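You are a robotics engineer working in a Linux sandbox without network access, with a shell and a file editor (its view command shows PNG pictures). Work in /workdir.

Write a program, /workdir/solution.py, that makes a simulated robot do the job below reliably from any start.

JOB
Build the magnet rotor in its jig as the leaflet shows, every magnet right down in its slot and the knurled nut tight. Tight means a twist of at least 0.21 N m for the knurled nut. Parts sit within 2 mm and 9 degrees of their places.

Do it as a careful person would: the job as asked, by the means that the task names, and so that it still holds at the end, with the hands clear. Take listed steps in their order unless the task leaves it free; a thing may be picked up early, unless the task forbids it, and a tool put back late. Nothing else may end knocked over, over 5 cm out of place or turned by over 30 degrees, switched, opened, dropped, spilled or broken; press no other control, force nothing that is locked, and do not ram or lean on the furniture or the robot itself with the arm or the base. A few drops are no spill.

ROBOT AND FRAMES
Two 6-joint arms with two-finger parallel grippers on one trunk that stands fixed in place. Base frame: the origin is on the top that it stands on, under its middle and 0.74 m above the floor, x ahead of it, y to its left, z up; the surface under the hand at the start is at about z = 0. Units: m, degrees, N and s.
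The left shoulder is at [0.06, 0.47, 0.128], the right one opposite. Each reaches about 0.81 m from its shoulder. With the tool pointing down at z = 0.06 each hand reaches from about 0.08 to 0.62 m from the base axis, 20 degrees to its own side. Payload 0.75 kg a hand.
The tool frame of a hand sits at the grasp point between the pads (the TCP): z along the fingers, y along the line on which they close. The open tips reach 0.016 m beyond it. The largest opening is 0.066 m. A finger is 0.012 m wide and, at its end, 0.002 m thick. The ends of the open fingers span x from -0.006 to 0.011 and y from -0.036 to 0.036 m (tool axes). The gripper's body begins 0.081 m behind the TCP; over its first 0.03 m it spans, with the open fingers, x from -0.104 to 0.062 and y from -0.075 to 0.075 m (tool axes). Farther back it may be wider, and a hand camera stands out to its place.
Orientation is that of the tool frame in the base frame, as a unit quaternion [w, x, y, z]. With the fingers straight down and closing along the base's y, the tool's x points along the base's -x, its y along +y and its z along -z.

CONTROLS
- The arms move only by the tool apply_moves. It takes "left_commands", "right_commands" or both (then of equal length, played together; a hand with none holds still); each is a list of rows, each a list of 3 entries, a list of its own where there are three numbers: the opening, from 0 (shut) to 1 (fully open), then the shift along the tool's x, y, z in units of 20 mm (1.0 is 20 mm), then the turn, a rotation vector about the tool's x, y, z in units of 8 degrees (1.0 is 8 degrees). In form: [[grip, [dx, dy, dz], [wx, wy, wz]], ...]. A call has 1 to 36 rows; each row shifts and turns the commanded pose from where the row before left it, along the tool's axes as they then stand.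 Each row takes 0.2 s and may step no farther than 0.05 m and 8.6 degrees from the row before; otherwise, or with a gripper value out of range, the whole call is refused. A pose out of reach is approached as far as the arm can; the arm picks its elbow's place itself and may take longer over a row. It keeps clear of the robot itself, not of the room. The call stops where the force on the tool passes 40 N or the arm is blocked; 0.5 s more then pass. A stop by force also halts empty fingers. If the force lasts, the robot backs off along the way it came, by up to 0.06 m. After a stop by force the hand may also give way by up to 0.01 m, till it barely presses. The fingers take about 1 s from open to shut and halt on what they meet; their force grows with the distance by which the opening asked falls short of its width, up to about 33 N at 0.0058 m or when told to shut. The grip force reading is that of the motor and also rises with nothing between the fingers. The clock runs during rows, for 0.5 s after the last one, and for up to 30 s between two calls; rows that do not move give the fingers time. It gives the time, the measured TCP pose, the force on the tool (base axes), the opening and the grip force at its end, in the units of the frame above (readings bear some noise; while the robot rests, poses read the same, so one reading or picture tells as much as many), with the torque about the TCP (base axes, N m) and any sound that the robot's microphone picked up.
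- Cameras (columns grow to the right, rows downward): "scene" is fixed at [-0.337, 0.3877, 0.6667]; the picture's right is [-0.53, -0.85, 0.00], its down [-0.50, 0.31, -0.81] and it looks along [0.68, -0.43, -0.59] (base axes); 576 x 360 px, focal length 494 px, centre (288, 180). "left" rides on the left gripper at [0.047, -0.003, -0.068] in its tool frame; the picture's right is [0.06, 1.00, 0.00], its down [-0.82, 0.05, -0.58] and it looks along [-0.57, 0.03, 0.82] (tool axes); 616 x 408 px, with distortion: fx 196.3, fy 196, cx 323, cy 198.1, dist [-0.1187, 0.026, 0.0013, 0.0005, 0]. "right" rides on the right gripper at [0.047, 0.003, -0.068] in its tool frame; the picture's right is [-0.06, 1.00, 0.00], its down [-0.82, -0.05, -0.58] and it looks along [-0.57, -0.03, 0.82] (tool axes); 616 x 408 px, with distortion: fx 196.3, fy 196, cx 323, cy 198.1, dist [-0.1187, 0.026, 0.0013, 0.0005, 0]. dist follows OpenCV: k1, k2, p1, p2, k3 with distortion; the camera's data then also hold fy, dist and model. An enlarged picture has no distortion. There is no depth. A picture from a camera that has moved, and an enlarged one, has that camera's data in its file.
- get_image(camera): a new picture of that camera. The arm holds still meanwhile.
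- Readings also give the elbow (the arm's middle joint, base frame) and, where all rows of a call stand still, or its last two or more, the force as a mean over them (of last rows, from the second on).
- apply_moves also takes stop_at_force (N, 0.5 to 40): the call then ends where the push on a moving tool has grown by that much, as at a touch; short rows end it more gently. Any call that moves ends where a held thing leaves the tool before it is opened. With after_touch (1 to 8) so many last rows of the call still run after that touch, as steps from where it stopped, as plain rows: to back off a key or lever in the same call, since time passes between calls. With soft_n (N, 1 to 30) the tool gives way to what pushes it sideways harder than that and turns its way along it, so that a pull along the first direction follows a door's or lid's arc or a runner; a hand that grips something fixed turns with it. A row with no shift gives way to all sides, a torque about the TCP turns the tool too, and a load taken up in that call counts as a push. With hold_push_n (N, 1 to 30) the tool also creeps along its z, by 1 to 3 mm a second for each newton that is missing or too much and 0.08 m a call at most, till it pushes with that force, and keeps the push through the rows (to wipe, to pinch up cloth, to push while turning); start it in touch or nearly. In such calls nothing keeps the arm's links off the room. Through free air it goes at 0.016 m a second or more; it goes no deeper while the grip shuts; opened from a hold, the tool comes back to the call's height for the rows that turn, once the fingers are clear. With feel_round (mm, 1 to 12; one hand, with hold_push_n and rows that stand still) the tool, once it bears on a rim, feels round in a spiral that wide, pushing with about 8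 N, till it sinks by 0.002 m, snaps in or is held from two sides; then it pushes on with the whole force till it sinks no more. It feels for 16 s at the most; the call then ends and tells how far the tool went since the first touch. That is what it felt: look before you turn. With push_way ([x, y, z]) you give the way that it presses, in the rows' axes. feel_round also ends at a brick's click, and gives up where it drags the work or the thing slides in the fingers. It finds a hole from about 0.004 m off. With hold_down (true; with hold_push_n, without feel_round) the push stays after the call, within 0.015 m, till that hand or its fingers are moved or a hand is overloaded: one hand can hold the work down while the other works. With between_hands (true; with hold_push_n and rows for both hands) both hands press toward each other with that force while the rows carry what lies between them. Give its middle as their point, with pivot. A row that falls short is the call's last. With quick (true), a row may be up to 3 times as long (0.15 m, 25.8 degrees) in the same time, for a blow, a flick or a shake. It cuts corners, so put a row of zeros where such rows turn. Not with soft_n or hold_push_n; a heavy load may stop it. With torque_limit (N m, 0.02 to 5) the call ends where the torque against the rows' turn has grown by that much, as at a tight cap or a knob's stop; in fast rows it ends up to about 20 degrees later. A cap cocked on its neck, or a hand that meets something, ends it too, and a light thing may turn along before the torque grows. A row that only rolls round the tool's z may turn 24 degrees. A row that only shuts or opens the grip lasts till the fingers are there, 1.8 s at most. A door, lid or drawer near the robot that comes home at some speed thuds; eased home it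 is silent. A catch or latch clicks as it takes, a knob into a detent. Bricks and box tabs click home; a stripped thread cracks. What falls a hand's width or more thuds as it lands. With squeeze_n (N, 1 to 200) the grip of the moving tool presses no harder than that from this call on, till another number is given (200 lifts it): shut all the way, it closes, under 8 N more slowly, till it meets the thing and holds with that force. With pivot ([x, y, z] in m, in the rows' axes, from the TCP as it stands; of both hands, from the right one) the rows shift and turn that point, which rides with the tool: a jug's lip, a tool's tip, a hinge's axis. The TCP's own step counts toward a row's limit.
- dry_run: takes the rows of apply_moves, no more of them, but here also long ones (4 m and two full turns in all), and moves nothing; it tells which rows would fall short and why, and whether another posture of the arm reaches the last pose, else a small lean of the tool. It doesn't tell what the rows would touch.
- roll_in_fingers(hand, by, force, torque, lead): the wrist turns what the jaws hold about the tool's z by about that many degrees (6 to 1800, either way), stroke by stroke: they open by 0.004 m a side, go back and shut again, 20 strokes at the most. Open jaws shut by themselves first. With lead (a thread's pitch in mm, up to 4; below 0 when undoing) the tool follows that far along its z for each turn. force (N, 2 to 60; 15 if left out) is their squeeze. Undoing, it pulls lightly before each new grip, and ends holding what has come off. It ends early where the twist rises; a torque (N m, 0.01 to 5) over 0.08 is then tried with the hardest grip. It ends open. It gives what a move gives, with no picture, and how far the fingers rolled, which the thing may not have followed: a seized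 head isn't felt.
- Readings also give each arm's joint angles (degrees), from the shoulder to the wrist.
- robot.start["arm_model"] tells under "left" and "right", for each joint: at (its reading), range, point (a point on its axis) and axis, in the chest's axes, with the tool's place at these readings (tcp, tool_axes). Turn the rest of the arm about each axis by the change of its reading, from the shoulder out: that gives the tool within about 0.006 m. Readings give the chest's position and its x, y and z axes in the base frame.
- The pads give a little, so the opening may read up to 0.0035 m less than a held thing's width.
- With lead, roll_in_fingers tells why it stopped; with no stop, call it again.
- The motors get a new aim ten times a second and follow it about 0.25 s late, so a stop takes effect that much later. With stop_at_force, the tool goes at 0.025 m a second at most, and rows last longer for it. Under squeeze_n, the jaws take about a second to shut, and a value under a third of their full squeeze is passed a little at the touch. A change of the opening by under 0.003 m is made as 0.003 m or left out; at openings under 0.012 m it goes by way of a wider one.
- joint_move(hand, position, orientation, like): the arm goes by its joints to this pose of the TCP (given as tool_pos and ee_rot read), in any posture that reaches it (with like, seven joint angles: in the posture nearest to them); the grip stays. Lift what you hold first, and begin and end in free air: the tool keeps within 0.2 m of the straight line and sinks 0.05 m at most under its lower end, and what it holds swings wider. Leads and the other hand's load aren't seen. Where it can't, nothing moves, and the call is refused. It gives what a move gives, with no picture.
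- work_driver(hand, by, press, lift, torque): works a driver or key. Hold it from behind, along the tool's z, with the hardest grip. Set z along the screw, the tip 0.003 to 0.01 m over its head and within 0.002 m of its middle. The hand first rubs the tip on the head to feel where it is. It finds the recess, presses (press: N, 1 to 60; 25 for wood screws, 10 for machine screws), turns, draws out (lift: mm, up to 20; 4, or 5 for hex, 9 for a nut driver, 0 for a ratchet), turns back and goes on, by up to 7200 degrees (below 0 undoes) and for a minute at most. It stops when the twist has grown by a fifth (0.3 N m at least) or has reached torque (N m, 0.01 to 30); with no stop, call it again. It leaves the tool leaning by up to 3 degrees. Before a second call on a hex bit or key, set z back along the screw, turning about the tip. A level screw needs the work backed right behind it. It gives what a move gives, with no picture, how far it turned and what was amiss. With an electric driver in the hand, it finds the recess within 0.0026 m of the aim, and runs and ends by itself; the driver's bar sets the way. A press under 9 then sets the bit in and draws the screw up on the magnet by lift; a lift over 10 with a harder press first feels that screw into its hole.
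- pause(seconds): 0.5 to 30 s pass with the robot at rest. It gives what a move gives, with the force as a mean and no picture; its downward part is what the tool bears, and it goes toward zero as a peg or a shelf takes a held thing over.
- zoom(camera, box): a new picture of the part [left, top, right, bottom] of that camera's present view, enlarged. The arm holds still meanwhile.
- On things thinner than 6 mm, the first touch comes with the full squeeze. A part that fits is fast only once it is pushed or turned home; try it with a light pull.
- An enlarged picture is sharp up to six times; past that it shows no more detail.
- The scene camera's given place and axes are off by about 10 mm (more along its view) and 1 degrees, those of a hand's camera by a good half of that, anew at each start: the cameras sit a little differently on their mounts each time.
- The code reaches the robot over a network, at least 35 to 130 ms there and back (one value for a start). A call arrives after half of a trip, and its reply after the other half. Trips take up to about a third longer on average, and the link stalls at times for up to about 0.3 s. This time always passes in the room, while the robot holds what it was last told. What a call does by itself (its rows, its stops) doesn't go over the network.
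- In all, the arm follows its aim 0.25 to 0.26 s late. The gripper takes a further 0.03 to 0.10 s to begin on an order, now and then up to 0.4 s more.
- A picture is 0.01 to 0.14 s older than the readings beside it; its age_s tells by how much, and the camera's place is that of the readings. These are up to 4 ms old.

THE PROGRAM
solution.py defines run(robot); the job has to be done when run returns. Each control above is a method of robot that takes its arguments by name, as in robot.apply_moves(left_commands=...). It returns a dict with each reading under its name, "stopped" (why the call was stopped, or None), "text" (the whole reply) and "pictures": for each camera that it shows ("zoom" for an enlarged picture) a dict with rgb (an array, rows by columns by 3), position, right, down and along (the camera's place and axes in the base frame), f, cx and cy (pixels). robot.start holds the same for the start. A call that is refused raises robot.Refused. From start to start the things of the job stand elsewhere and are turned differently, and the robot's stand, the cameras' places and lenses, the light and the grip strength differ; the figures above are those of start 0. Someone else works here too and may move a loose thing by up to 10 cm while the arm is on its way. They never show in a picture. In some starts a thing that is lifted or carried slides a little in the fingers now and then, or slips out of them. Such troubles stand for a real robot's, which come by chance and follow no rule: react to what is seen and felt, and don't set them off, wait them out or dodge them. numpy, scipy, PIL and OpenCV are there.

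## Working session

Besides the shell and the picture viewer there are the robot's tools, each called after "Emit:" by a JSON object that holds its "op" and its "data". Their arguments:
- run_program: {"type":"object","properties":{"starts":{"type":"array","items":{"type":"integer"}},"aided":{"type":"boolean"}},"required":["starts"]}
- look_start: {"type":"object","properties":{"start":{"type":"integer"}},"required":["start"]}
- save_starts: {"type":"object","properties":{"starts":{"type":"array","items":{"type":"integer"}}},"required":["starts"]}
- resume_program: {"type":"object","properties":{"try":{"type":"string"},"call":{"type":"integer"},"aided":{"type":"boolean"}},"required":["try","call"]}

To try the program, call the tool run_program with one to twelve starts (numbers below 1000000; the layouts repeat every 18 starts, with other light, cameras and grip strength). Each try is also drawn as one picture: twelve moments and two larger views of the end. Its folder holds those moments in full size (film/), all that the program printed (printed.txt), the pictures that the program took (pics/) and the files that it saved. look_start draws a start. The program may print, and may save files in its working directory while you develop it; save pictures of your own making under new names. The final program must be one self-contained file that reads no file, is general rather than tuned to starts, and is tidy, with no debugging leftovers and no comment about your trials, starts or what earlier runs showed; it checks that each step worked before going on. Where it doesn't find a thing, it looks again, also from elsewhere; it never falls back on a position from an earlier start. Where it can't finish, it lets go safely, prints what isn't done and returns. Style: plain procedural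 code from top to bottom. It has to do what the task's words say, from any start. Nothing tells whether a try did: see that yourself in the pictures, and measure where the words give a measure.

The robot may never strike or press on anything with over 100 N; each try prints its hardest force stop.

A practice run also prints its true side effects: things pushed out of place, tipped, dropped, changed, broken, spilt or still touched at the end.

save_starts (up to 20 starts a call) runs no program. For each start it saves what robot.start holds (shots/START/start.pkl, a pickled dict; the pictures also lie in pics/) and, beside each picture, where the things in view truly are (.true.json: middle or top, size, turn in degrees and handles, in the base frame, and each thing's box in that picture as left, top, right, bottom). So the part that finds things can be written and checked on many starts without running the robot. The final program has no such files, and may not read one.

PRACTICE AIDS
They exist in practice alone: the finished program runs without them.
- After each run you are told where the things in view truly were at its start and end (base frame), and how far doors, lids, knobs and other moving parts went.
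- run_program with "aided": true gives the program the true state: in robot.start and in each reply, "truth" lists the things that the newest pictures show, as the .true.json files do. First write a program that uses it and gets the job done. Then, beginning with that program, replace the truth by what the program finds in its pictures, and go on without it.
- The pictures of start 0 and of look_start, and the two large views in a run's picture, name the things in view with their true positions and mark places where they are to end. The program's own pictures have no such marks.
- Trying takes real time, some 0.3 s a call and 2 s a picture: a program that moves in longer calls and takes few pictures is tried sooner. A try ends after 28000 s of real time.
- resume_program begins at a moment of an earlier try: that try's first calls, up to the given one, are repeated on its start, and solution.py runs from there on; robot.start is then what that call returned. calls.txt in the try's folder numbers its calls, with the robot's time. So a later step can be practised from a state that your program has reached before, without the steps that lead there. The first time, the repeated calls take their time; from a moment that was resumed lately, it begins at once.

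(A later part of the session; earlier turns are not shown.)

```bash
cd /workdir/dev; cat s/f_calib.py s/g_find.py
```

```text
# ---------------------------------------------------------------- calibration

HAND = np.vstack([corners_of((-108, 72), (-75, 75), [-96]), corners_of((-134, 72), (-75, 75), (-126, -180))])


def leaning(towards, by):
    """The turn that leans the hand by so many degrees, its back going towards a heading."""
    return rz(towards) @ ry(by) @ rz(-towards)


def forwardmost(T):
    """How far ahead the foot of a backward leaning board must be to clear the hand."""
    corners = apply(T, HAND)
    return (corners[:, 0] - 0.45 * corners[:, 2]).max()


def off_mast(T):
    """How far the hand keeps from the robot's mast, which leans back from the origin."""
    axis = apply(inv(T), corners_of(range(-300, 1, 50), [0], range(0, 500, 25)))
    return norm(axis - np.clip(axis, [-134, -75, -220], [72, 75, -70]), axis=1).min()


def facing(arm, point, turn, distance):
    """The pose with this turn from which the camera sees a point clear of the fingers."""
    return at(*point) @ turn @ at(*-(arm["mount"][:3, 3] + distance * unit([-0.2, 0, 1])))


def lookouts(arm, point, distances, leans, lowest):
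    """The poses within reach, with their joint readings, from which the camera sees a point."""
    found = []
    for lean in leans:
        for towards in range(0, 360, 60 if lean else 360):
            for yaw in range(0, 360, 45):
                for distance in distances:
                    T = facing(arm, point, leaning(towards, lean) @ rz(yaw) @ DOWN, distance)
                    T = at(z=max(0, lowest - T[2, 3])) @ T
                    eye = apply(T, arm["mount"][:3, 3])
                    if (forwardmost(T) < STATE["jig"][0, 3] + 40 and off_mast(T) > 70
                            and not hidden((point + 35 * unit(eye - point))[None], eye, STATE["built"])[0]):
                        found.append((T, joints_for(arm, T)))
    return [(T, q) for T, q in found if q is not None]


def find_jig(arm):
    """The jig's pose, looked for from several places; None if it isn't seen."""
    for x, y in ((240, 75), (200, 0), (200, 170), (300, 120)):
        if not swing(arm, facing(arm, [x, y, 0], rz(-90) @ DOWN, 290), still=2):
            continue
        view = look(arm, [x, y, 0], 130)
        T, _ = snap(view, JIG, [at(x, y) @ rz(yaw) for yaw in range(0, 180, 5)], 130, level=True)
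        view = look_at(arm, JIG, measure_jig(view, T, 25)[0], 15)
        T, share = max((measure_jig(view, T @ rz(yaw), 30) for yaw in (0, 180)), key=lambda found: found[1])
        DEBUG(view, JIG, T, share)
        if share > 0.55:
            return at(*T[:2, 3]) @ rz(heading(T))
    return None


def measure_jig(view, T, reach):
    poses = [near @ rz(yaw) for near in at_depths(view, T, np.arange(-0.12, 0.12, 0.025)) for yaw in (-6, -3, 0, 3, 6)]
    return fit([view], JIG, snap(view, JIG, poses, reach)[0], [20] * 6, reaches=(12, 10, 8, 5, 3, 2, 2))


def measure_fingers(arm, views):
    """The fingertips' pose in the camera's frame; the lightest of several pictures sets them off best."""
    view = dict(views[0], camera=np.eye(4), covers=[], image=np.max([v["image"] for v in views], axis=0))
    shape, expected = finger_shape(arm["width"]), inv(arm["read_mount"]) @ at(*TIP)
    poses = [T @ rz(yaw) for T in at_depths(view, expected, np.arange(-0.15, 0.15, 0.008)) for yaw in (-1, 0, 1)]
    T, _ = snap(view, shape, poses, 18, shrink=2)
    return fit([view], shape, T, [1, 1, 1, 10, 10, 10], reaches=(8, 6, 4, 3, 2, 2))


def misfit(T, spread):
    return np.r_[np.degrees(rotvec(T)), T[:3, 3]] / spread


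def adjust(arm, jig, sights, fingers=None):
    """Solve for the joint offsets, the camera's mount and the jig's pose in the arm's own frame."""
    def misses(x):
        offsets, mount, place = np.r_[0, x[:5]], arm["read_mount"] @ twist(x[5:11]), jig @ twist(x[11:])
        terms = [misfit(inv(place) @ forward(arm, q + offsets)[0] @ mount @ seen, [0.15, 0.15, 0.1, 0.3, 0.3, 0.3])
                 for q, seen in sights]
        if fingers is not None:
            terms.append(misfit(at(*-TIP) @ mount @ fingers, [0.5, 1.5, 0.05, 0.05, 0.05, 0.05]))
        return np.concatenate(terms + [np.degrees(x[:5]) / 2, np.degrees(x[5:8]), x[8:11] / 6,
                                       np.degrees(x[11:14]) / [0.5, 0.5, 10], x[14:] / [30, 30, 8]])
    x = least_squares(misses, np.zeros(17), loss="soft_l1", f_scale=2, x_scale="jac", max_nfev=30).x
    arm["offsets"], arm["mount"] = np.r_[0, x[:5]], at(*-TIP) @ arm["read_mount"] @ twist(x[5:11])
    arm["base"] = jig @ inv(jig @ twist(x[11:]))
    return np.median(abs(misses(x)))


def calibrate(arm, jig):
    """Look at the jig from many sides and correct the arm's readings by it."""
    sights, finger_views, visited = [], [], []
    weights = np.array([4, 3, 3, 1.5, 1.5, 0.6])
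    for count in (1, 2, 8):
        options, chosen = lookouts(arm, middle_of(JIG, jig), (190, 260), (0, 20, 35), 125), []
        while len(chosen) < count:
            chosen.append(max(options, key=lambda option: min(
                [norm((option[1] - q) * weights) for q in visited], default=-norm(option[1] - arm["q"]))))
            visited.append(chosen[-1][1])
        while chosen:
            T, q = chosen.pop(int(np.argmin([abs(q - arm["q"]).max() for _, q in chosen])))
            if not swing(arm, tip_pose(arm, q) if joints_for(arm, T) is None else T, still=2):
                continue
            view = look_at(arm, JIG, jig, 5 if sights else 25)
            seen, share = measure_jig(view, jig, 50)
            DEBUG(view, JIG, seen, share)
            if share > 0.55:
                sights.append((view["q"], inv(view["camera"]) @ seen))
                adjust(arm, jig, sights)
            if len(chosen) % 3 == 0:
                finger_views.append(zoom(arm, [200, 100, 450, 266]))
    fingers, share = measure_fingers(arm, finger_views)
    DEBUG(dict(finger_views[0], camera=np.eye(4), covers=[]), finger_shape(arm["width"]), fingers, share)
    miss = adjust(arm, jig, sights, fingers if share > 0.5 else None)
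    say("calibrated", len(sights), "%.2f %.2f" % (share, miss))
    return len(sights) > 5 and share > 0.5 and miss < 3


def anchor(jig):
    """Shift the common frame so that both shoulders stand where the robot tells; gives the jig's pose in it."""
    told = np.array([apply(arm["chest"], arm["points"][0]) for arm in ARMS.values()])
    found = np.array([apply(arm["base"], point) for arm, point in zip(ARMS.values(), told)])
    turn = turn_onto((found[0] - found[1]) * [1, 1, 0], (told[0] - told[1]) * [1, 1, 0])
    shift = at(*(told.mean(0) - apply(turn, found.mean(0)))[:2]) @ turn
    for arm in ARMS.values():
        arm["base"] = shift @ arm["base"]
    return shift @ jig


# ---------------------------------------------------------------- finding the parts

CARRY = 135
FLOOR = corners_of(range(-150, 600, 3), range(-500, 700, 3), [0])
PARK = {"left": at(170, 390, 200) @ rz(-90) @ DOWN, "right": at(170, -390, 200) @ rz(90) @ DOWN}


def rise(arm, height=CARRY):
    """Lift the hand straight up, drawing it in where it would run out of reach."""
    here = tip_pose(arm)
    inward = unit((apply(arm["chest"], arm["points"][0]) - here[:3, 3]) * [1, 1, 0])
    if here[2, 3] < height - 5:
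        any(move(arm, at(*inward * by) @ at(z=height - here[2, 3]) @ here, still=0) for by in (0, 15, 40))
    if arm["halted"] and tip_pose(arm)[2, 3] > CARRY - 30:
        joint_move(arm, arm["command"])


def travel(arm, T):
    """Go to T over all that stands on the table."""
    rise(arm)
    if not swing(arm, at(z=max(0, CARRY - T[2, 3])) @ T, still=1 + (T[2, 3] >= CARRY)):
        return False
    return T[2, 3] >= CARRY or move(arm, T, still=2)


def park(arm):
    if norm(tip_pose(arm)[:3, 3] - PARK[arm["hand"]][:3, 3]) > 40:
        travel(arm, PARK[arm["hand"]])


def other(arm):
    return ARMS["left" if arm["hand"] == "right" else "right"]


def make_way(arm, point):
    """Park the other arm unless it keeps well to its own side of a point."""
    if (tip_pose(other(arm))[1, 3] - point[1]) * (1 if arm["hand"] == "right" else -1) < 190:
        park(other(arm))


def visit(arm, point, distance, leans):
    """Go to the nearest lookout on a point, with the first of these leans that is in reach."""
    for lean in leans:
        options = lookouts(arm, point, [distance], [lean], CARRY)
        if options:
            return travel(arm, min(options, key=lambda option: abs(option[1] - arm["q"]).max()
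                                   + max(0, abs(option[1][5]) - 2))[0])
    return False


def hues_of(view):
    logs = np.log(cv2.GaussianBlur(np.float32(view["rgb"]), (0, 0), 1.2) + 8)
    return logs - logs.mean(2, keepdims=True)


def mark_colours(view):
    """Mark the pixels that show the table, anything else, brass and dark things."""
    hues, green = hues_of(view), cv2.blur(np.float32(view["rgb"][..., 1]), (3, 3))
    table = hues @ STATE["hue"] > 0.6 * STATE["hue"] @ STATE["hue"]
    light = (cv2.blur(green * table, (151, 151)) + 0.02 * np.median(green)) / (
        cv2.blur(np.float32(table), (151, 151)) + 0.02)
    view.update(table=table, other=~table, brass=hues[..., 0] - hues[..., 2] > 0.6, dark=green < 0.65 * light)
    return view


def share_of(view, colour, points):
    """The share of the points in sight that have this colour."""
    x, y = np.int32(np.round(pixels_of(view, points[in_sight(view, points)]))).T
    return view[colour][y, x].sum() / max(len(x), len(points) / 2)


def survey():
    """Picture the whole work area from above with both hand cameras, from other places each time."""
    views, aside = [], (0, -40, 40)[STATE["surveys"] % 3]
    for hand, rows in (("right", (-260, -100)), ("left", (60, 220, 380, 520))):
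        arm = ARMS[hand]
        park(other(arm))
        rise(arm)
        set_grip(arm, 66)
        for i, y in enumerate(rows):
            for x in (90, 250, 410)[::(-1) ** i]:
                point = [x + aside / 2, y + aside, 0]
                if norm((point - apply(arm["chest"], arm["points"][0]))[:2]) > 120:
                    if visit(arm, point, 320, (0, 15, 30, 45)):
                        views.append(look(arm, point, 120))
                        DEBUG(views[-1], None, None, tag="survey")
    STATE["hue"] = np.median([hues_of(view)[::8, ::8] for view in views], (0, 1, 2))
    STATE.update(views=[mark_colours(view) for view in views], surveys=STATE["surveys"] + 1, candidates={})
    STATE["bare"] = np.zeros(len(FLOOR), bool)
    for view in views:
        seen = np.flatnonzero(in_sight(view, FLOOR))
        x, y = np.int32(np.round(pixels_of(view, FLOOR[seen]))).T
        STATE["bare"][seen] |= view["table"][y, x]


def free_room(without=None, radius=0):
    """A function of points: how far each is from the nearest place where the table isn't bare."""
    bare = STATE["bare"] if without is None else STATE["bare"] | (norm((FLOOR - without)[:, :2], axis=1) < radius)
    bare = cv2.medianBlur(np.uint8(bare).reshape(250, 400), 3)
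    room = 3 * cv2.distanceTransform(bare, cv2.DIST_L2, 3)
    return lambda points: room[tuple(np.clip(np.int32((points - FLOOR[0])[:, :2] / 3 + 0.5), 0, [249, 399]).T)]


def rest_poses(shape, rests, step):
    return [at(z=z) @ rz(yaw) @ rx(tilt) @ at(z=-shape["height"] / 2) for tilt, z in rests
            for yaw in np.arange(0, 360 if tilt % 180 else max(shape["period"], 1), step)]


def likeness(view, shape, poses, reach, shrink):
    """The best of some poses, shifted along the table, scored by edges and colour."""
    T, score = snap(view, shape, poses, reach, True, shrink)
    return T, score * min(1, 0.1 + share_of(view, shape["colour"], apply(T, shape["inside"]))) ** 2


def agreed(views, shape, poses, place):
    """The pose near a place that the pictures agree on best, and its score."""
    best = poses[0], -1
    for rest in poses:
        found = sorted((likeness(view, shape, [at(*place[:2]) @ rest], 10, 2) for view in views),
                       key=lambda one: -one[1])[:2]
        score = sum(score for _, score in found) / (len(found) + 0.2)
        if found and score > best[1]:
            best = found[0][0], score
    return best


def candidates(shape, rests):
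    """Where the survey shows things of this shape, the likeliest first."""
    poses, hits, found = rest_poses(shape, rests, 30), [], []
    grid = corners_of(range(0, 540, 44), range(-380, 640, 44), [0])
    for view in STATE["views"]:
        busy = cv2.dilate(cv2.blur(np.float32(view[shape["colour"]]), (7, 7)), np.ones((61, 61))) > 0.6
        near = grid[in_sight(view, grid + middle_of(shape, poses[0]))]
        for place, (x, y) in zip(near, np.int32(pixels_of(view, near + middle_of(shape, poses[0])))):
            if busy[y, x]:
                hits.append(likeness(view, shape, [at(*place) @ rest for rest in poses], 24, 2))
    places, room = [STATE["jig"][:3, 3]], free_room()
    for T, _ in sorted(hits, key=lambda hit: -hit[1]):
        place = middle_of(shape, T)
        apart = norm((np.array(places) - place)[:, :2], axis=1).min()
        if len(places) < 20 and apart > 12 and place[0] > -20 and norm(place[:2]) > 62:
            places.append(place)
            views = [view for view in STATE["views"] if in_sight(view, apply(T, shape["inside"])).mean() > 0.9]
            T, score = agreed(views, shape, rest_poses(shape, rests, 15), place)
            around = middle_of(shape, T) + ring(shape["inside"][:, 0].max() + 18, 0, 16)[:, :3]
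            found.append((T, score * (1 + (room(around) > 0).mean()) / 2))
    found.sort(key=lambda one: -one[1])
    say("candidates", shape["name"], *["%.2f(%d,%d,%d t%d)" % (s, *middle_of(shape, T), tilt_of(T)) for T, s in found[:5]])
    return [T for T, score in found[:8] if score > max(0.15, 0.5 * found[0][1])]


def views_round(place, radius):
    """Close pictures of a place from two sides."""
    arm, views = ARMS["left" if place[1] > -20 else "right"], []
    park(other(arm))
    options = lookouts(arm, place, [220], (10, 25, 40), CARRY)

    def cost(option):
        sight = apply(option[0], arm["mount"][:3, 3]) - place
        alike = sum(max(0, 55 - angle_between(sight, view["camera"][:3, 3] - place)) for view in views)
        return abs(angle_between(sight, [0, 0, 1]) - 33) + alike + 6 * abs(option[1] - arm["q"]).max()
    while options and len(views) < 2:
        if travel(arm, options.pop(int(np.argmin([cost(option) for option in options])))[0]):
            views.append(mark_colours(look(arm, place, radius)))
    return views


def tilt_of(T):
    return angle_between(T[:3, 2], [0, 0, 1])


def leans(T):
    return 5 < tilt_of(T) < 175


def about_middle(shape, T, turn):
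    return at(*middle_of(shape, T)) @ turn @ at(*-middle_of(shape, T)) @ T


def measure(view, shape, T, reach):
    """Fit a part that rests near T; gives its pose and the share of its edges that match."""
    poses, spins = [T], [0] if not shape["period"] else (-6, -3, 0, 3, 6)
    if leans(T):
        poses = [about_middle(shape, T, rx(a) @ ry(b)) for a in (-8, 0, 8) for b in (-8, 0, 8)]
        spins = range(-90, 90, 15) if shape["name"] in ("shaft", "core") else [0]
    elif "magnet" in shape["name"] and T[2, 3] > 2:
        view = dict(view, covers=view["covers"] + moved(T, [drum(150, -20, 10.8)]))
    T = snap(view, shape, [P @ rz(spin) for P in poses for spin in spins], reach, True)[0]
    tilt, height = (10, 3) if leans(T) else (0.03, 2 if shape["name"] in ("core", "nut", "tray") else 0.05)
    T, share = max((fit([view], shape, T @ rz(spin), [tilt, tilt, 10, 20, 20, height], frame=at(*middle_of(shape, T)))
                    for spin in ((0, 90) if shape is CORE else (0,))), key=lambda found: found[1])
    DEBUG(view, shape, T, share)
    return T, share


def confirm(shape, T, rests):
    """Look closely at a likely place; gives the part's pose, or None if there is no such part."""
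    place = middle_of(shape, T)
    views = views_round(place, shape["radius"] + 18)
    if not views:
        return None
    found = max(([likeness(view, shape, [at(*place[:2]) @ rest], 20, 4) for view in views]
                 for rest in rest_poses(shape, rests, 5 if shape is TRAY else 15)),
                key=lambda found: sum(score for _, score in found)
                / (1 + (norm((found[0][0] - found[-1][0])[:3, 3]) / 15) ** 2))
    fits = sorted((measure(view, shape, T, 4) for view, (T, _) in zip(views, found)), key=lambda one: -one[1])
    (T, best), (second, worst) = fits[0], fits[-1]
    say("confirm", shape["name"], middle_of(shape, T), "tilt %.0f shares %.2f %.2f" % (tilt_of(T), best, worst))
    agree = norm(middle_of(shape, T) - middle_of(shape, second)) < 12
    return T if agree and best > 0.5 and best + worst > 0.95 else None


def locate(shape, near=None, fallen=False):
    """Find a loose part, first near a pose, then in the survey, then in new surveys."""
    for attempt in range(4):
        rests = shape["rests"] + shape["fallen"] * (fallen or attempt > 1)
        T = None if near is None or attempt else confirm(shape, near, rests)
        if T is not None:
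            return T
        if attempt or near is not None:
            survey()
        if shape["name"] not in STATE["candidates"]:
            STATE["candidates"][shape["name"]] = candidates(shape, rests)
        likely = STATE["candidates"][shape["name"]]
        while likely:
            T = confirm(shape, likely.pop(0), rests)
            if T is not None:
                likely[:] = [P for P in likely if norm((P - T)[:2, 3]) > 25]
                return T
    raise Unfinished("the " + shape["name"] + " wasn't found")
```

```bash
cd /workdir/dev; cat s/h_handle.py s/i_steps.py
```

```text
# ---------------------------------------------------------------- planning grips

def hand_points(opening):
    """Points on the outside of the fingers and of the hand, in the fingertips' frame."""
    fingers = [(x * (5 + 0.3 * h), y * (opening / 2 + 2 + 0.46 * h), -h)
               for h in (0, 8, 16, 28) for x in (-1, 0, 1) for y in (-1, 1)]
    return np.vstack([fingers, HAND, HAND * [1, 0, 1], HAND * [1, 0.5, 1]])


def opening_for(width):
    return min(66, max(34, width + 14))


def strain(arm, P, opening, room):
    """How awkward it is to work with the fingertips at P, having come from above; inf where it can't be done."""
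    points = apply(P, hand_points(opening))
    if points[24:, 2].min() < 5 or off_mast(P) < 30:
        return np.inf
    cost = (angle_between(P[:3, 2], [0, 0, -1]) / 30) ** 2 + max(0, 70 - off_mast(P)) / 5
    cost += max(0, forwardmost(P) - max(P[0, 3] + 20, STATE["jig"][0, 3] + 70)) / 5
    cost += 2 * (np.clip(1 - room(points) / 8, 0, 1) * np.clip(1 - points[:, 2] / 45, 0, 1)).sum()
    if STATE["built"] and P[2, 3] < 60:
        near = norm((points - STATE["jig"][:3, 3])[:, :2], axis=1) < 45
        cost += 5 * (near & (points[:, 2] < 105)).sum() * (norm((P - STATE["jig"])[:2, 3]) > 30)
    for lift in (0, max(25, CARRY - P[2, 3])):
        q = joints_for(arm, at(z=lift) @ P)
        if q is None:
            return np.inf
        cost += max(0, 50 - np.degrees(q[2])) / 10 + 5 * max(0, abs(q[5]) - 2.6) + 3 * max(0, q[4] - 2)
    return cost


def grips_on(shape, T):
    """The grips that a part offers where it lies: its pose, the fingertips' pose in its frame, the width, a cost."""
    found = []
    for T in [T] + [T @ at(z=shape["height"]) @ rx(180)] * (shape["two_ended"] and tilt_of(T) > 60):
        for yaw, width, cost in shape["grips"]:
            for tilt in range(-180, 180, 5 if leans(T) or "sight" in shape else 10):
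                P = T @ at(z=shape["grip_height"]) @ rz(yaw) @ ry(tilt) @ DOWN @ at(z=3)
                lift = max(0, 1.3 - apply(P, corners_of((-5, 5), (-width / 2, width / 2), [0]))[:, 2].min())
                if P[2, 2] < -0.5 and abs(P[2, 1]) < 0.27 and lift < 4.5:
                    unseen = max(0, shape.get("sight", 0) - abs(27.5 - tilt)) / 3
                    found.append((T, inv(T) @ at(z=lift) @ P, width, cost + unseen + 40 * P[2, 1] ** 2))
    return found


def plan(shape, T, hands, goals_for):
    """The easiest way to take a part and bring it to one of the goals that goals_for lists for a grip."""
    room, starts, ends, best = free_room(middle_of(shape, T), shape["inside"][:, 0].max() + 8), [], {}, (np.inf,)
    for arm in (ARMS[hand] for hand in hands):
        for T, G, width, cost in grips_on(shape, T):
            goals = [(goal, extra) for goal, extra in goals_for(G) if (goal @ G)[2, 2] < -0.5]
            if goals:
                cost += 4 * sum(turn_size(T @ G, P) < 25 for P in STATE["failed grips"])
                starts.append((cost + strain(arm, T @ G, opening_for(width), room), arm, T, G, width, goals))
    for cost, arm, T, G, width, goals in sorted(starts, key=lambda start: start[0]):
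        for goal, extra in goals:
            if cost + extra < best[0]:
                key = arm["hand"], *np.round(goal @ G, 2).flat
                if key not in ends:
                    ends[key] = strain(arm, goal @ G, width + 10, room)
                best = min(best, (cost + extra + ends[key], arm, T, G, width, goal), key=lambda option: option[0])
    return best


def turning_place(hand):
    """A bare spot, turned so that the hand can lean far to both sides there."""
    room, spots = free_room(), corners_of(range(60, 400, 30), range(-80, 520, 30), [0])
    best = np.inf, None
    for spot in spots[np.argsort(-room(spots))[:40]]:
        for yaw in range(0, 360, 30):
            cost = max(0, 70 - room(spot[None])[0]) / 5
            for lean in (-50, 40, 0):
                if cost < best[0]:
                    cost += strain(ARMS[hand], at(*spot) @ rz(yaw) @ at(z=10) @ ry(lean) @ DOWN, 44, room)
            best = min(best, (cost, at(*spot) @ rz(yaw)), key=lambda option: option[0])
    if best[1] is None:
        raise Unfinished("there is no room to turn a part over")
    say("turning place", best[0], six(best[1]))
    return best[1]


def rests_at(shape, place, G):
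    """How a part in the grip G can be set down at a turning place; upright is best."""
    rests = [(0, shape["height"] / 2, 0)] + [(90, 15, 30), (-90, 15, 30), (180, 8, 60)] * (shape is NUT)
    spin = np.degrees(np.arctan2(-G[0, 1], G[1, 1]))
    return [(place @ at(z=z) @ ry(tilt) @ rz(-spin) @ at(z=-shape["height"] / 2), cost) for tilt, z, cost in rests]


# ---------------------------------------------------------------- taking and setting down

def take(arm, shape, T, G, width):
    """Take a part from where it lies; gives its pose in the fingertips' frame."""
    STATE["last seen"] = T
    make_way(arm, T[:3, 3])
    rise(arm)
    set_grip(arm, opening_for(width))
    back, far = -(T @ G)[:3, 2], 75 if shape is SHAFT else 45
    if not travel(arm, at(*far * back) @ T @ G):
        STATE["failed grips"].append(T @ G)
        raise Mishap("the hand didn't get to the " + shape["name"])
    for reach, stages in ((12 if "magnet" in shape["name"] else 22, [far - 22]), (3, [15, 6, 0])):
        seen, share = measure(look_at(arm, shape, T, reach + 3), shape, T, reach)
        if share < 0.4 or angle_between(seen[:3, 2], T[:3, 2]) > 15:
            raise Mishap("the " + shape["name"] + " isn't where it was")
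        spin = heading(inv(T) @ seen)
        T = STATE["last seen"] = seen @ rz(-spin) if abs(spin) > 30 else seen
        approach(arm, T @ G, stages, back)
    miss = (inv(T @ G) @ tip_pose(arm))[:3, 3]
    if norm(miss) > 4:
        STATE["failed grips"].append(T @ G)
        raise Mishap("the fingers didn't get round the " + shape["name"])
    set_grip(arm, 0)
    send(arm, [arm["command"]] * 2)
    say("shut", miss, "w %.1f" % arm["width"])
    if not -3.8 < arm["width"] - width < 3.5:
        STATE["failed grips"].append(T @ G)
        raise Mishap("the fingers missed the " + shape["name"])
    H = at(-miss[0], 0, -miss[2]) @ inv(G) @ inv(T) @ seen
    arm["held"], arm["load"], arm["part"] = width, 0.5 * (shape is CORE), (shape, H)
    STATE["bare"] |= norm((FLOOR - middle_of(shape, T))[:, :2], axis=1) < shape["radius"] * (middle_of(shape, T)[2] < 17)
    move(arm, at(z=25) @ tip_pose(arm), step=5, still=0)
    return H


def in_hand(arm, shape, H, views):
    """Measure how a part sits in the fingers, where it may have slid or swivelled."""
    tip = tip_pose(arm)
    sight = unit((middle_of(shape, H) - arm["mount"][:3, 3]) * [1, 0, 1])
    ways = np.array([sight, np.cross(sight, [0, 1, 0]), [0, 1, 0]])
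    poses = [tip @ at(*depth * sight) @ ry(swivel) @ H for depth in range(-6, 7, 2) for swivel in range(-12, 13, 3)]
    shifts = corners_of([-0.7, 0, 0.7], np.arange(-8, 8.1, 0.3), [-0.4, 0, 0.4]) @ ways @ tip[:3, :3].T
    T, _ = search(views, shape, poses, shifts)
    T, share = fit(views, shape, T, [1, 5, 1 if len(shape["grips"]) == 4 else 5, 3, 0.5, 3], frame=tip, reaches=(7, 5, 3, 2, 2))
    for view in views:
        DEBUG(view, shape, T, share, "_held")
    say("in hand", shape["name"], "%.2f" % share, six(inv(tip) @ T @ inv(H)))
    return inv(tip) @ T if share > 0.35 else H


def let_go(arm, by, back=25):
    """Open by so much and draw the fingers away along their own direction."""
    width, arm["held"], arm["load"] = arm["held"] or arm["width"], 0, 0
    set_grip(arm, width + by)
    move(arm, tip_pose(arm) @ at(z=-back), step=5, still=0)


def lower(arm, T, heights):
    """Go down over T through these heights; False as soon as something holds the hand up."""
    for height in heights:
        move(arm, at(z=height) @ T, step=3)
        trace("%.0f:%.1f,%.1f,%.1f" % (height, *(tip_pose(arm) - at(z=height) @ T)[:3, 3]))
        if tip_pose(arm)[2, 3] - T[2, 3] - max(height, 0) > 4:
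            return False
    return True


def set_down(arm, shape, H, goal):
    """Stand a held part on the table."""
    make_way(arm, goal[:3, 3])
    if not travel(arm, at(z=35) @ goal @ inv(H)):
        raise Mishap("the hand didn't get to the bare spot")
    H = in_hand(arm, shape, H, [look_at(arm, shape, tip_pose(arm) @ H, 9)])
    approach(arm, goal @ inv(H), (18, 7))
    lower(arm, goal @ inv(H), (2, -1.5, -4))
    STATE["last seen"] = goal
    let_go(arm, 14, 55 if shape is SHAFT else 30)


def fetch(shape, T, hands, goals):
    """Take a part so that it can go to one of the goals, setting it down and turning it first if need be."""
    for _ in range(5):
        cost, *choice = plan(shape, T, hands, lambda G: [(goal, 0) for goal in goals if G[2, 2] < -0.6])
        direct = cost < 40 and not (shape is NUT and tilt_of(T) > 60)
        if not direct:
            place = turning_place(hands[0])
            cost, *choice = plan(shape, T, ARMS, lambda G: rests_at(shape, place, G))
        if not choice:
            raise Unfinished("the " + shape["name"] + " lies out of reach")
        arm, T, G, width, goal = choice
        say("plan", shape["name"], arm["hand"], direct, "cost %.1f w %.1f" % (cost, width), six(T @ G @ DOWN), six(goal @ G @ DOWN))
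        H = take(arm, shape, T, G, width)
        if direct:
            return arm, H, goal
        set_down(arm, shape, H, goal)
        T = locate(shape, goal, True)
    raise Unfinished("the " + shape["name"] + " couldn't be turned upright")



# ---------------------------------------------------------------- stacking the parts on the jig

PECKS = [(0, 0, 0), (0, 0, 0), (0.7, 0, 2), (-0.7, 0, -2), (0, 0.7, -1), (0, -0.7, 1), (1, 1, 4), (-1, -1, -4),
         (1, -1, 0), (-1, 1, 0)]


def hover(arm, T, entry):
    """Bring the fingertips well over T."""
    if not travel(arm, at(z=entry + 25) @ T):
        raise Mishap("the hand didn't get to the jig")


def peck(arm, T, offset, entry, end):
    """One try at lowering a part into its place, aimed off by an offset; backs off if it doesn't go in."""
    middle = at(*tip_pose(arm)[:2, 3])
    T = at(*offset[:2]) @ middle @ rz(offset[2]) @ inv(middle) @ T
    approach(arm, T, (entry + 14, entry + 8, entry + 3))
    for _ in range(3):
        miss = (tip_pose(arm) - T)[:2, 3]
        trace("aim %.1f,%.1f" % tuple(miss))
        if norm(miss) > 0.45:
            move(arm, at(*miss * 4 / norm(miss), entry + 7) @ T, step=3)
            approach(arm, T, [entry + 3])
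        else:
            break
    if lower(arm, T, np.r_[np.arange(entry - 2, end + 2, -5.5), end]):
        say("peck ok")
        return True
    say("peck BLOCKED")
    move(arm, at(z=entry + 20) @ T, step=4, still=2)
    return False


def stack_on(arm, shape, H, goal, entry, end):
    """Put the held shaft into the jig, or another held part over the shaft."""
    hover(arm, goal @ inv(H), entry)
    for offset in PECKS:
        H = in_hand(arm, shape, H, [look_at(arm, shape, tip_pose(arm) @ H, 9)])
        if peck(arm, goal @ inv(H), offset, entry, end):
            return let_go(arm, 16)
    raise Mishap("the " + shape["name"] + " didn't go on")


def on_jig(shape, goal):
    """A part's pose if it is on the jig, at whatever height it hangs there."""
    views = views_round(middle_of(shape, goal) + [0, 0, 10], shape["radius"] + 22)
    if not views:
        raise Unfinished("no hand can get a view of the jig")
    poses = [goal @ rz(yaw) for yaw in range(0, max(shape["period"], 1), 6)]
    T, score = search(views, shape, poses, corners_of((-1, 0, 1), (-1, 0, 1), np.arange(-2, 58, 0.5)))
    T, share = fit(views, shape, T, [3, 3, 5, 2, 2, 3], reaches=(7, 5, 3, 2, 2))
    colour = np.mean([share_of(view, shape["colour"], apply(T, shape["inside"])) for view in views])
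    for view in views:
        DEBUG(view, shape, T, share, "_onjig")
    say("on jig", shape["name"], "score %.2f share %.2f colour %.2f" % (score, share, colour), six(inv(goal) @ T))
    return T if share > 0.35 and colour > 0.5 else None


def clear_hands():
    """Set down whatever is held and lift both hands clear."""
    for arm in ARMS.values():
        if arm["held"]:
            shape, H = arm["part"]
            try:
                set_down(arm, shape, H, rests_at(shape, turning_place(arm["hand"]), inv(H))[0][0])
            except Mishap as mishap:
                print("MISHAP", mishap)
        if not arm["held"]:
            set_grip(arm, max(arm["width"], 20))
        rise(arm)


def stack(shape, height, entry, end):
    """Fetch a part and seat it at this height on the jig."""
    seat = STATE["jig"] @ at(z=height)
    goals = [seat @ rz(yaw) for yaw in range(0, 360, shape["period"] or 15)]
    T = locate(shape)
    for _ in range(6):
        try:
            arm, H, goal = fetch(shape, T, ["left", "right"], goals)
            make_way(arm, seat[:3, 3])
            stack_on(arm, shape, H, goal, entry, end)
        except Mishap as mishap:
            print("MISHAP", mishap)
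            clear_hands()
        T = on_jig(shape, seat)
        if T is not None and T[2, 3] - height < 1.5 + 2 * (shape is not PLATE):
            return STATE["built"].extend(moved(seat, shape["solids"]))
        if T is None:
            T = locate(shape, STATE["last seen"], True)
    raise Unfinished("the " + shape["name"] + " isn't in its place")


# ---------------------------------------------------------------- the magnets

def post_watch():
    """Put the left camera where it sees the core and what the right hand holds over it."""
    arm, point = ARMS["left"], apply(STATE["jig"], [0, 0, 105])
    for towards, lean in ((120, 55), (110, 45), (135, 45), (100, 35)):
        T = facing(arm, point, leaning(towards, lean) @ rz(towards) @ DOWN, 230)
        if norm((tip_pose(arm) - T)[:3, 3]) < 10 or travel(arm, T):
            return
    raise Unfinished("the left hand can't get a view of the jig")


def core_in(view):
    """The core's pose as one picture shows it."""
    view["covers"] += STATE["built"][:len(SHAFT["solids"])]
    T = snap(view, CORE, [STATE["core"] @ rz(yaw) for yaw in (-4, -2, 0, 2, 4)], 5, True)[0]
    T, share = fit([view], CORE, T, [0.3, 0.3, 5, 3, 3, 0.7], reaches=(7, 5, 3, 2, 2))
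    DEBUG(view, CORE, T, share)
    trace("core %.2f %.1f,%.1f,%.1f,%.1f" % (share, *six(inv(STATE["core"]) @ T)[2:]))
    if share < 0.35:
        raise Mishap("the core isn't to be seen")
    return T


def sight_magnet(arm, shape, H):
    """Measure the held magnet and the core with both hand cameras; gives the grip and the core's pose."""
    held, fingers = tip_pose(arm) @ H, moved(tip_pose(arm), finger_shape(arm["width"])["wedges"])
    own, below = look_at(arm, shape, held, 9), look_at(arm, CORE, STATE["core"], 2)
    across = look(other(arm), apply(STATE["jig"], [0, 0, 105]), 60)
    across["covers"] += fingers
    core, seen = core_in(below), core_in(across)
    across["camera"] = core @ inv(seen) @ across["camera"]
    return in_hand(arm, shape, H, [own, across]), core


def shades(view, points):
    """How light the points in sight are, in blue, which reflections of brass lack."""
    x, y = np.int32(np.round(pixels_of(view, points[in_sight(view, points)]))).T
    return np.float32(view["rgb"][y, x, 2])


def slot_state(shape, slot):
    """Whether a slot is filled, and whether something dark stands out over the core's face round it."""
    inside, beside = [], []
    for arm in ARMS.values():
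        view = look_at(arm, CORE, STATE["core"] @ at(z=15), 8)
        core = core_in(view)
        face = np.median(shades(view, apply(core, ring(27, 30)[:, :3])))
        inside.extend(shades(view, apply(core @ slot, corners_of((-4, -2, 0, 2, 4), (-0.7, 0.7), [30]))) / face)
        around = shades(view, apply(core @ slot, rectangle(0, 0, shape["width"] + 3, 8, 30, 8)[:, :3])) / face
        beside.append((around < 0.6).sum())
        trace(arm["hand"] + " face %d " % face + " ".join("%.2f" % np.median(np.r_[shades(view, apply(core @ rz(a) @ at(r) @ rz(90), corners_of((-4, -2, 0, 2, 4), (-0.7, 0.7), [30]))) / face]) for r in (14, 22.5) for a in (0, 90, 180, 270)))
    say("slot %.2f" % np.median(inside), *beside)
    return True or np.median(inside) > 0.28, False and max(beside) > 3


def put_magnet(arm, shape, H, slot):
    """Put the held magnet into a slot, given in the core's frame."""
    hover(arm, STATE["core"] @ slot @ inv(H), 60)
    for offset in PECKS:
        H, core = sight_magnet(arm, shape, H)
        T = core @ slot @ inv(H)
        beside_shaft = shape is WIDE and arm["held"] < 6
        if peck(arm, T, offset, 30, (81 if beside_shaft else 75) - T[2, 3]):
            let_go(arm, 4, 15)
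            return move(arm, at(z=85) @ T, still=2)
        move(arm, at(z=85) @ T, still=2)
    raise Mishap("the " + shape["name"] + " didn't go into its slot")


def fill_slot(shape, slot):
    """Fetch a magnet, from the tray while it has one, and see it right down in a slot."""
    for _ in range(6):
        in_tray = [i for i, (kind, _) in enumerate(TRAY_SLOTS) if kind is shape]
        T = STATE["tray"] @ TRAY_SLOTS.pop(in_tray[0])[1] if in_tray else locate(shape, STATE["last seen"], True)
        post_watch()
        try:
            arm, H, goal = fetch(shape, T, ["right"], [STATE["core"] @ slot @ rz(yaw) for yaw in (0, 180)])
            post_watch()
            put_magnet(arm, shape, H, inv(STATE["core"]) @ goal)
            filled, proud = slot_state(shape, slot)
            if filled and not proud:
                return
        except Mishap as mishap:
            print("MISHAP", mishap)
            clear_hands()
    raise Unfinished("a " + shape["name"] + " isn't in its slot")


def fill_slots(shape, radius):
    if "tray" not in STATE:
        STATE["tray"], STATE["core"] = locate(TRAY), STATE["jig"] @ at(z=39.5)
    for yaw in (0, 90, 180, 270):
        fill_slot(shape, rz(yaw) @ at(radius) @ rz(90))
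        checkpoint("m%d_%d" % (radius, yaw))


# ---------------------------------------------------------------- the nut

def grip_nut(arm, height, roll):
    """Grip the nut on the shaft from straight above, with the wrist at this roll."""
    tips = [STATE["jig"] @ at(z=height + 5.5) @ rz(yaw) @ DOWN @ at(1) for yaw in range(0, 360, 5)]
    options = [(T, joints_for(arm, T)) for T in tips]
    T = min((option for option in options if option[1] is not None), key=lambda option: abs(option[1][5] - roll))[0]
    if norm((tip_pose(arm) - T)[:3, 3]) > 15:
        travel(arm, at(z=25) @ T)
        approach(arm, T, (12, 5))
    else:
        swing(arm, at(z=2) @ T)
    approach(arm, T, [0])
    set_grip(arm, 0)
    say("nut grip", (tip_pose(arm) - T)[:3, 3], "q5 %.0f w %.1f" % (np.degrees(arm["q"][5]), arm["width"]))
    if not 26 < arm["width"] < 32:
        raise Unfinished("the nut isn't on the shaft")


def turn_nut(arm, by, step, **options):
    """Turn the gripped nut clockwise about its axis, following the thread; False if it stopped early."""
    axis, count = arm["command"] @ at(2.5), int(np.ceil(by / step))
    angles = by * np.arange(1, count + 1) / count
    return send(arm, [at(z=-angle / 240) @ axis @ rz(angle) @ at(-2.5) for angle in angles], **options)


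def screw_nut():
    """Run the nut down in long strokes, then tighten it in short ones."""
    arm, height, twists = ARMS["left"], 83, []
    park(other(arm))
    set_grip(arm, 42)
    for _ in range(20):
        grip_nut(arm, height, 2.6)
        first = arm["q"][5]
        free = turn_nut(arm, 280, 8, torque_limit=0.15)
        height = max(73.5, height - np.degrees(first - arm["q"][5]) / 240)
        say("turned %.0f height %.1f" % (np.degrees(first - arm["q"][5]), height), free, STATE["reply"]["left_moment"])
        if not free:
            for _ in range(8):
                turn_nut(arm, 4, 2)
                twists.append(STATE["reply"]["left_moment"][2])
                if arm["width"] < 27.7:
                    break
            say("twists", twists, arm["width"])
        set_grip(arm, 42)
        if sum(twist > 0.28 for twist in twists) >= 4:
            break
    rise(arm)
    on_jig(NUT, STATE["jig"] @ at(z=73.5))
    if sum(twist > 0.25 for twist in twists) < 2:
        raise Unfinished("the nut isn't tight")


# ---------------------------------------------------------------- the job

def prepare():
    """Find the jig, calibrate both arms on it and survey the table."""
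    for hand in ("right", "left"):
        joint_move(ARMS[hand], PARK[hand])
    STATE["jig"] = find_jig(ARMS["left"])
    if STATE["jig"] is None:
        raise Unfinished("the jig wasn't found")
    for arm in ARMS.values():
        if not any(calibrate(arm, STATE["jig"]) for _ in range(3)):
            raise Unfinished("the " + arm["hand"] + " arm couldn't be calibrated")
        park(arm)
    STATE["jig"] = anchor(STATE["jig"])
    survey()


STEPS = [("finding the jig", prepare, ()),
         ("the shaft", stack, (SHAFT, 8, 20, -1.5)),
         ("the lower plate", stack, (PLATE, 35.5, 56.5, 0)),
         ("the core", stack, (CORE, 39.5, 52.5, -1)),
         ("the wide magnets", fill_slots, (WIDE, 14)),
         ("the narrow magnets", fill_slots, (NARROW, 22.5)),
         ("the upper plate", stack, (PLATE, 69.5, 22.5, -1)),
         ("the nut", stack, (NUT, 83, 9, -1)),
         ("tightening the nut", screw_nut, ())]
```

```bash
cd /workdir/dev; cat main.py dbg.py rs.sh mk.sh rep.py md.py lib.py od.py; ls ../runs | tail -20
```

```text
import traceback
RESUME=None
def run(robot):
    t0=time.process_time()
    if RESUME: resume(robot,RESUME[0]);first=RESUME[1]
    else: set_up(Proxy(robot));first=0
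    try:
        for i,(name,step,arguments) in list(enumerate(STEPS))[first:]:
            say('=====',name,'cpu %.0f'%(time.process_time()-t0));STATE["failed grips"]=[]
            step(*arguments);checkpoint('s%d'%i)
        for arm in ARMS.values():park(arm)
        say('ALL DONE')
    except SystemExit:pass
    except Exception:print(traceback.format_exc())
    pickle.dump(LOG,open('log.pkl','wb'))
    builtins.print(*open('out.txt').read().strip().split('\n')[-2:],sep='\n')
import pickle
def draw(view,shape,T,gamma=.7,col=(255,0,0),im=None):
    if im is None: im=np.ascontiguousarray((255*(view['rgb']/255)**gamma).astype(np.uint8))
    uv,_=project(view,T,seen_edges(view,shape,T))
    for u in uv:
        if abs(u).max()<3000: cv2.circle(im,(int(u[0]*16),int(u[1]*16)),14,col,-1,cv2.LINE_AA,4)
    return im
np.set_printoptions(linewidth=200,suppress=True,formatter={'float':'{:6.2f}'.format})
def six(T): return np.r_[np.degrees(rotvec(T)),T[:3,3]]
import os,time,sys,builtins
_OUT=[]
def print(*a,**k):
    if 'robot' not in STATE or not hasattr(STATE['robot'],'n'):return builtins.print(*a,**k)
    with open('out.txt','a') as f:builtins.print(*a,file=f)
LOG=[]
def slimr(r):return {k:({c:{a:b for a,b in p.items() if a!='rgb'} for c,p in v.items()} if k=='pictures' else v) for k,v in r.items() if k not in('text','truth')}
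class Proxy:
    def __init__(s,r,n=0): LOG.append((n,'start',{},slimr(r.start)));s.r=r;s.n=n;s.start=r.start;s.Refused=r.Refused;s.truth=r.start.get('truth')
    def __getattr__(s,k):
        f=getattr(s.r,k)
        def g(**kw):
            s.n+=1;r=f(**kw)
            if r.get('truth'):s.truth=r['truth']
            LOG.append((s.n,k,kw,slimr(r)))
            if r.get('stopped'):print('  [call %d %s stopped: %s]'%(s.n,k,r['stopped']))
            return r
        return g
_N=[0]
def DEBUG(view,shape,T,share=None,tag=''):
    if 'robot' not in STATE:return
    os.makedirs('d',exist_ok=True);_N[0]+=1
    im=draw(view,shape,T) if shape else np.array(view['rgb'],order='C')
    name='%03d_c%d_%s%s'%(_N[0],STATE['robot'].n,shape.get('name','fingers').replace(' ','') if shape else '',tag)
    cv2.putText(im,name+(' %.2f'%share if share is not None else ''),(4,16),0,.55,(255,255,0),1,cv2.LINE_AA)
    cv2.imwrite('d/'+name+'.jpg',im[...,::-1],[1,88])
def checkpoint(name):
    st={k:v for k,v in STATE.items() if k not in('robot','views')};st['slots']=[(s['name'],T) for s,T in TRAY_SLOTS];st['reply']={k:v for k,v in st['reply'].items() if k!='pictures'}
    if 'views' in STATE:
        f=os.path.abspath('views%d.pkl'%STATE['surveys']);st['viewfile']=STATE.get('viewfile') if STATE.get('viewfile','').endswith('views%d.pkl'%STATE['surveys']) else f
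        if st['viewfile']==f and not os.path.exists(f):pickle.dump([{k:x for k,x in v.items() if k in('rgb','f','middle','camera','covers','q')} for v in STATE['views']],open(f,'wb'))
    pickle.dump((st,{h:{k:v for k,v in a.items() if k!='part'} for h,a in ARMS.items()},STATE['robot'].n),open('ck_%s.pkl'%name,'wb'));print('CHECKPOINT',name,'call',STATE['robot'].n,'t',STATE['reply']['time'])
def resume(robot,path):
    st,arms,n=pickle.load(open(path,'rb'));STATE.update(st);ARMS.update(arms);STATE['robot']=Proxy(robot,n)
    if 'slots' in st:TRAY_SLOTS[:]=[({'wide magnet':WIDE,'narrow magnet':NARROW}[k],T) for k,T in st['slots']]
    if 'viewfile' in st:STATE['views']=[mark_colours(dict(v,image=cv2.GaussianBlur(16*np.sqrt(np.float32(v['rgb'])+4),(0,0),.8))) for v in pickle.load(open(st['viewfile'],'rb'))]
def truth(name):
    return [t for t in STATE['robot'].truth if name in t['name']]
_T=[]
def trace(x):_T.append(x)
def say(*a):
    if _T:print('    ',*_T);_T.clear()
    print('[%d %.0fs]'%(STATE['robot'].n,STATE['reply']['time']),*a)
#!/bin/bash
# rs.sh RUN CK FIRST  -> build resuming from checkpoint ; rs.sh alone -> full
cd /workdir/dev; cp main.py e.py
[ -n "$1" ] && echo "RESUME=('/workdir/runs/$1/ck_$2.pkl',$3)" >> e.py
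[ -n "$4" ] && cat $4 >> e.py
./mk.sh e.py; [ -n "$1" ] && grep -h "CHECKPOINT $2 " /workdir/runs/$1/{printed,out}.txt -s; python -m pyflakes /workdir/solution.py 2>/dev/null | head
#!/bin/bash
cd /workdir/dev; cat s/*.py dbg.py $1 > /workdir/solution.py; python -m py_compile /workdir/solution.py
import sys,glob,re
for d in sorted(glob.glob('/workdir/runs/%s_start*'%sys.argv[1]),key=lambda d:int(d.split('start')[-1])):
    L=open(d+'/out.txt').read().split('\n');o=[];
    for l in L:
        if '=====' in l:o.append('|'+l.split('===== ')[1].split(' cpu')[0].replace('the ','').replace(' ','')[:6])
        elif 'peck ok' in l:o.append('.')
        elif 'peck BLOCKED' in l:o.append('x')
        elif 'MISHAP' in l:o.append('<%s>'%l.split('MISHAP ')[1])
        elif 'stopped:' in l and 'torque grew' not in l:o.append('<STOP %s>'%l.split()[1])
        elif re.search('Error|Unfinished|Refused|Not done',l):o.append('!!'+l[-70:])
        elif 'ALL DONE' in l:o.append(l)
        elif ' plan ' in l and 'False' in l:o.append('T')
    print(d.split('/')[-1],''.join(o))
import sys,glob,re,cv2
from ml import montage
d,sel=sys.argv[1:3];fs=sorted(glob.glob('/workdir/runs/%s/d/*.jpg'%d))
if re.match(r'^[\d,:-]+$',sel):
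    idx=set()
    for p in sel.split(','):
        a=p.split(':');idx|=set(range(int(a[0]),int(a[-1])+1))
    fs=[f for f in fs if int(f.split('/')[-1].split('_')[0]) in idx]
else:fs=[f for f in fs if re.search(sel,f.split('/')[-1])]
n=len(fs);cols=int(sys.argv[3]) if len(sys.argv)>3 else 4;sc=float(sys.argv[4]) if len(sys.argv)>4 else .6
montage([cv2.imread(f)[...,::-1] for f in fs],['']*n,'/workdir/m1.png',cols,sc);print(n)
import glob,os
_d=os.path.dirname(os.path.abspath(__file__))
exec(''.join(open(f).read() for f in sorted(glob.glob(_d+'/s/*.py'))+[_d+'/dbg.py']))
from ml import montage
from lib import *
def load(run):
    views,truth,jig=pickle.load(open('/workdir/runs/%s/survey.pkl'%run,'rb'))
    for v in views:v['image']=view_of(dict(rgb=v['rgb'],f=1,cx=0,cy=0),None)['image']
    p=max((t['centre'] for t in truth if 'plate' in t['name']),key=lambda c:c[1]);tj=at(1000*p[0]-65,1000*p[1]-259,0)@rz(-90)
    if heading(jig)>0:jig=jig@rz(180)
    W=jig@inv(tj);return views,truth,W
def tp(truth,W,shape):
    key={'shaft':'shaft','plate':'plate','core':'core','nut':'nut'}.get(shape['name'],shape['name'])
    return [W@at(*1000*np.array(t['centre']))@rz(t['yaw'])@rx(t['tilt'])@at(z=-shape['height']/2) for t in truth if key in t['name']]
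def table_mask(view):
    if 'table' not in view:
        c=np.log(cv2.GaussianBlur(np.float32(view['rgb']),(0,0),1)+8);view['table']=c[...,1]-(c[...,0]+c[...,2])/2
    return view['table']
027_start7
028_start12
028_start15
028_start4
028_start6
028_start7
029_start3
030_start3
031_start3
032_start3
033_start3
034_start3
035_start3
036_start3
036_start8
037_start0
037_start1
037_start2
037_start4
037_start6
```

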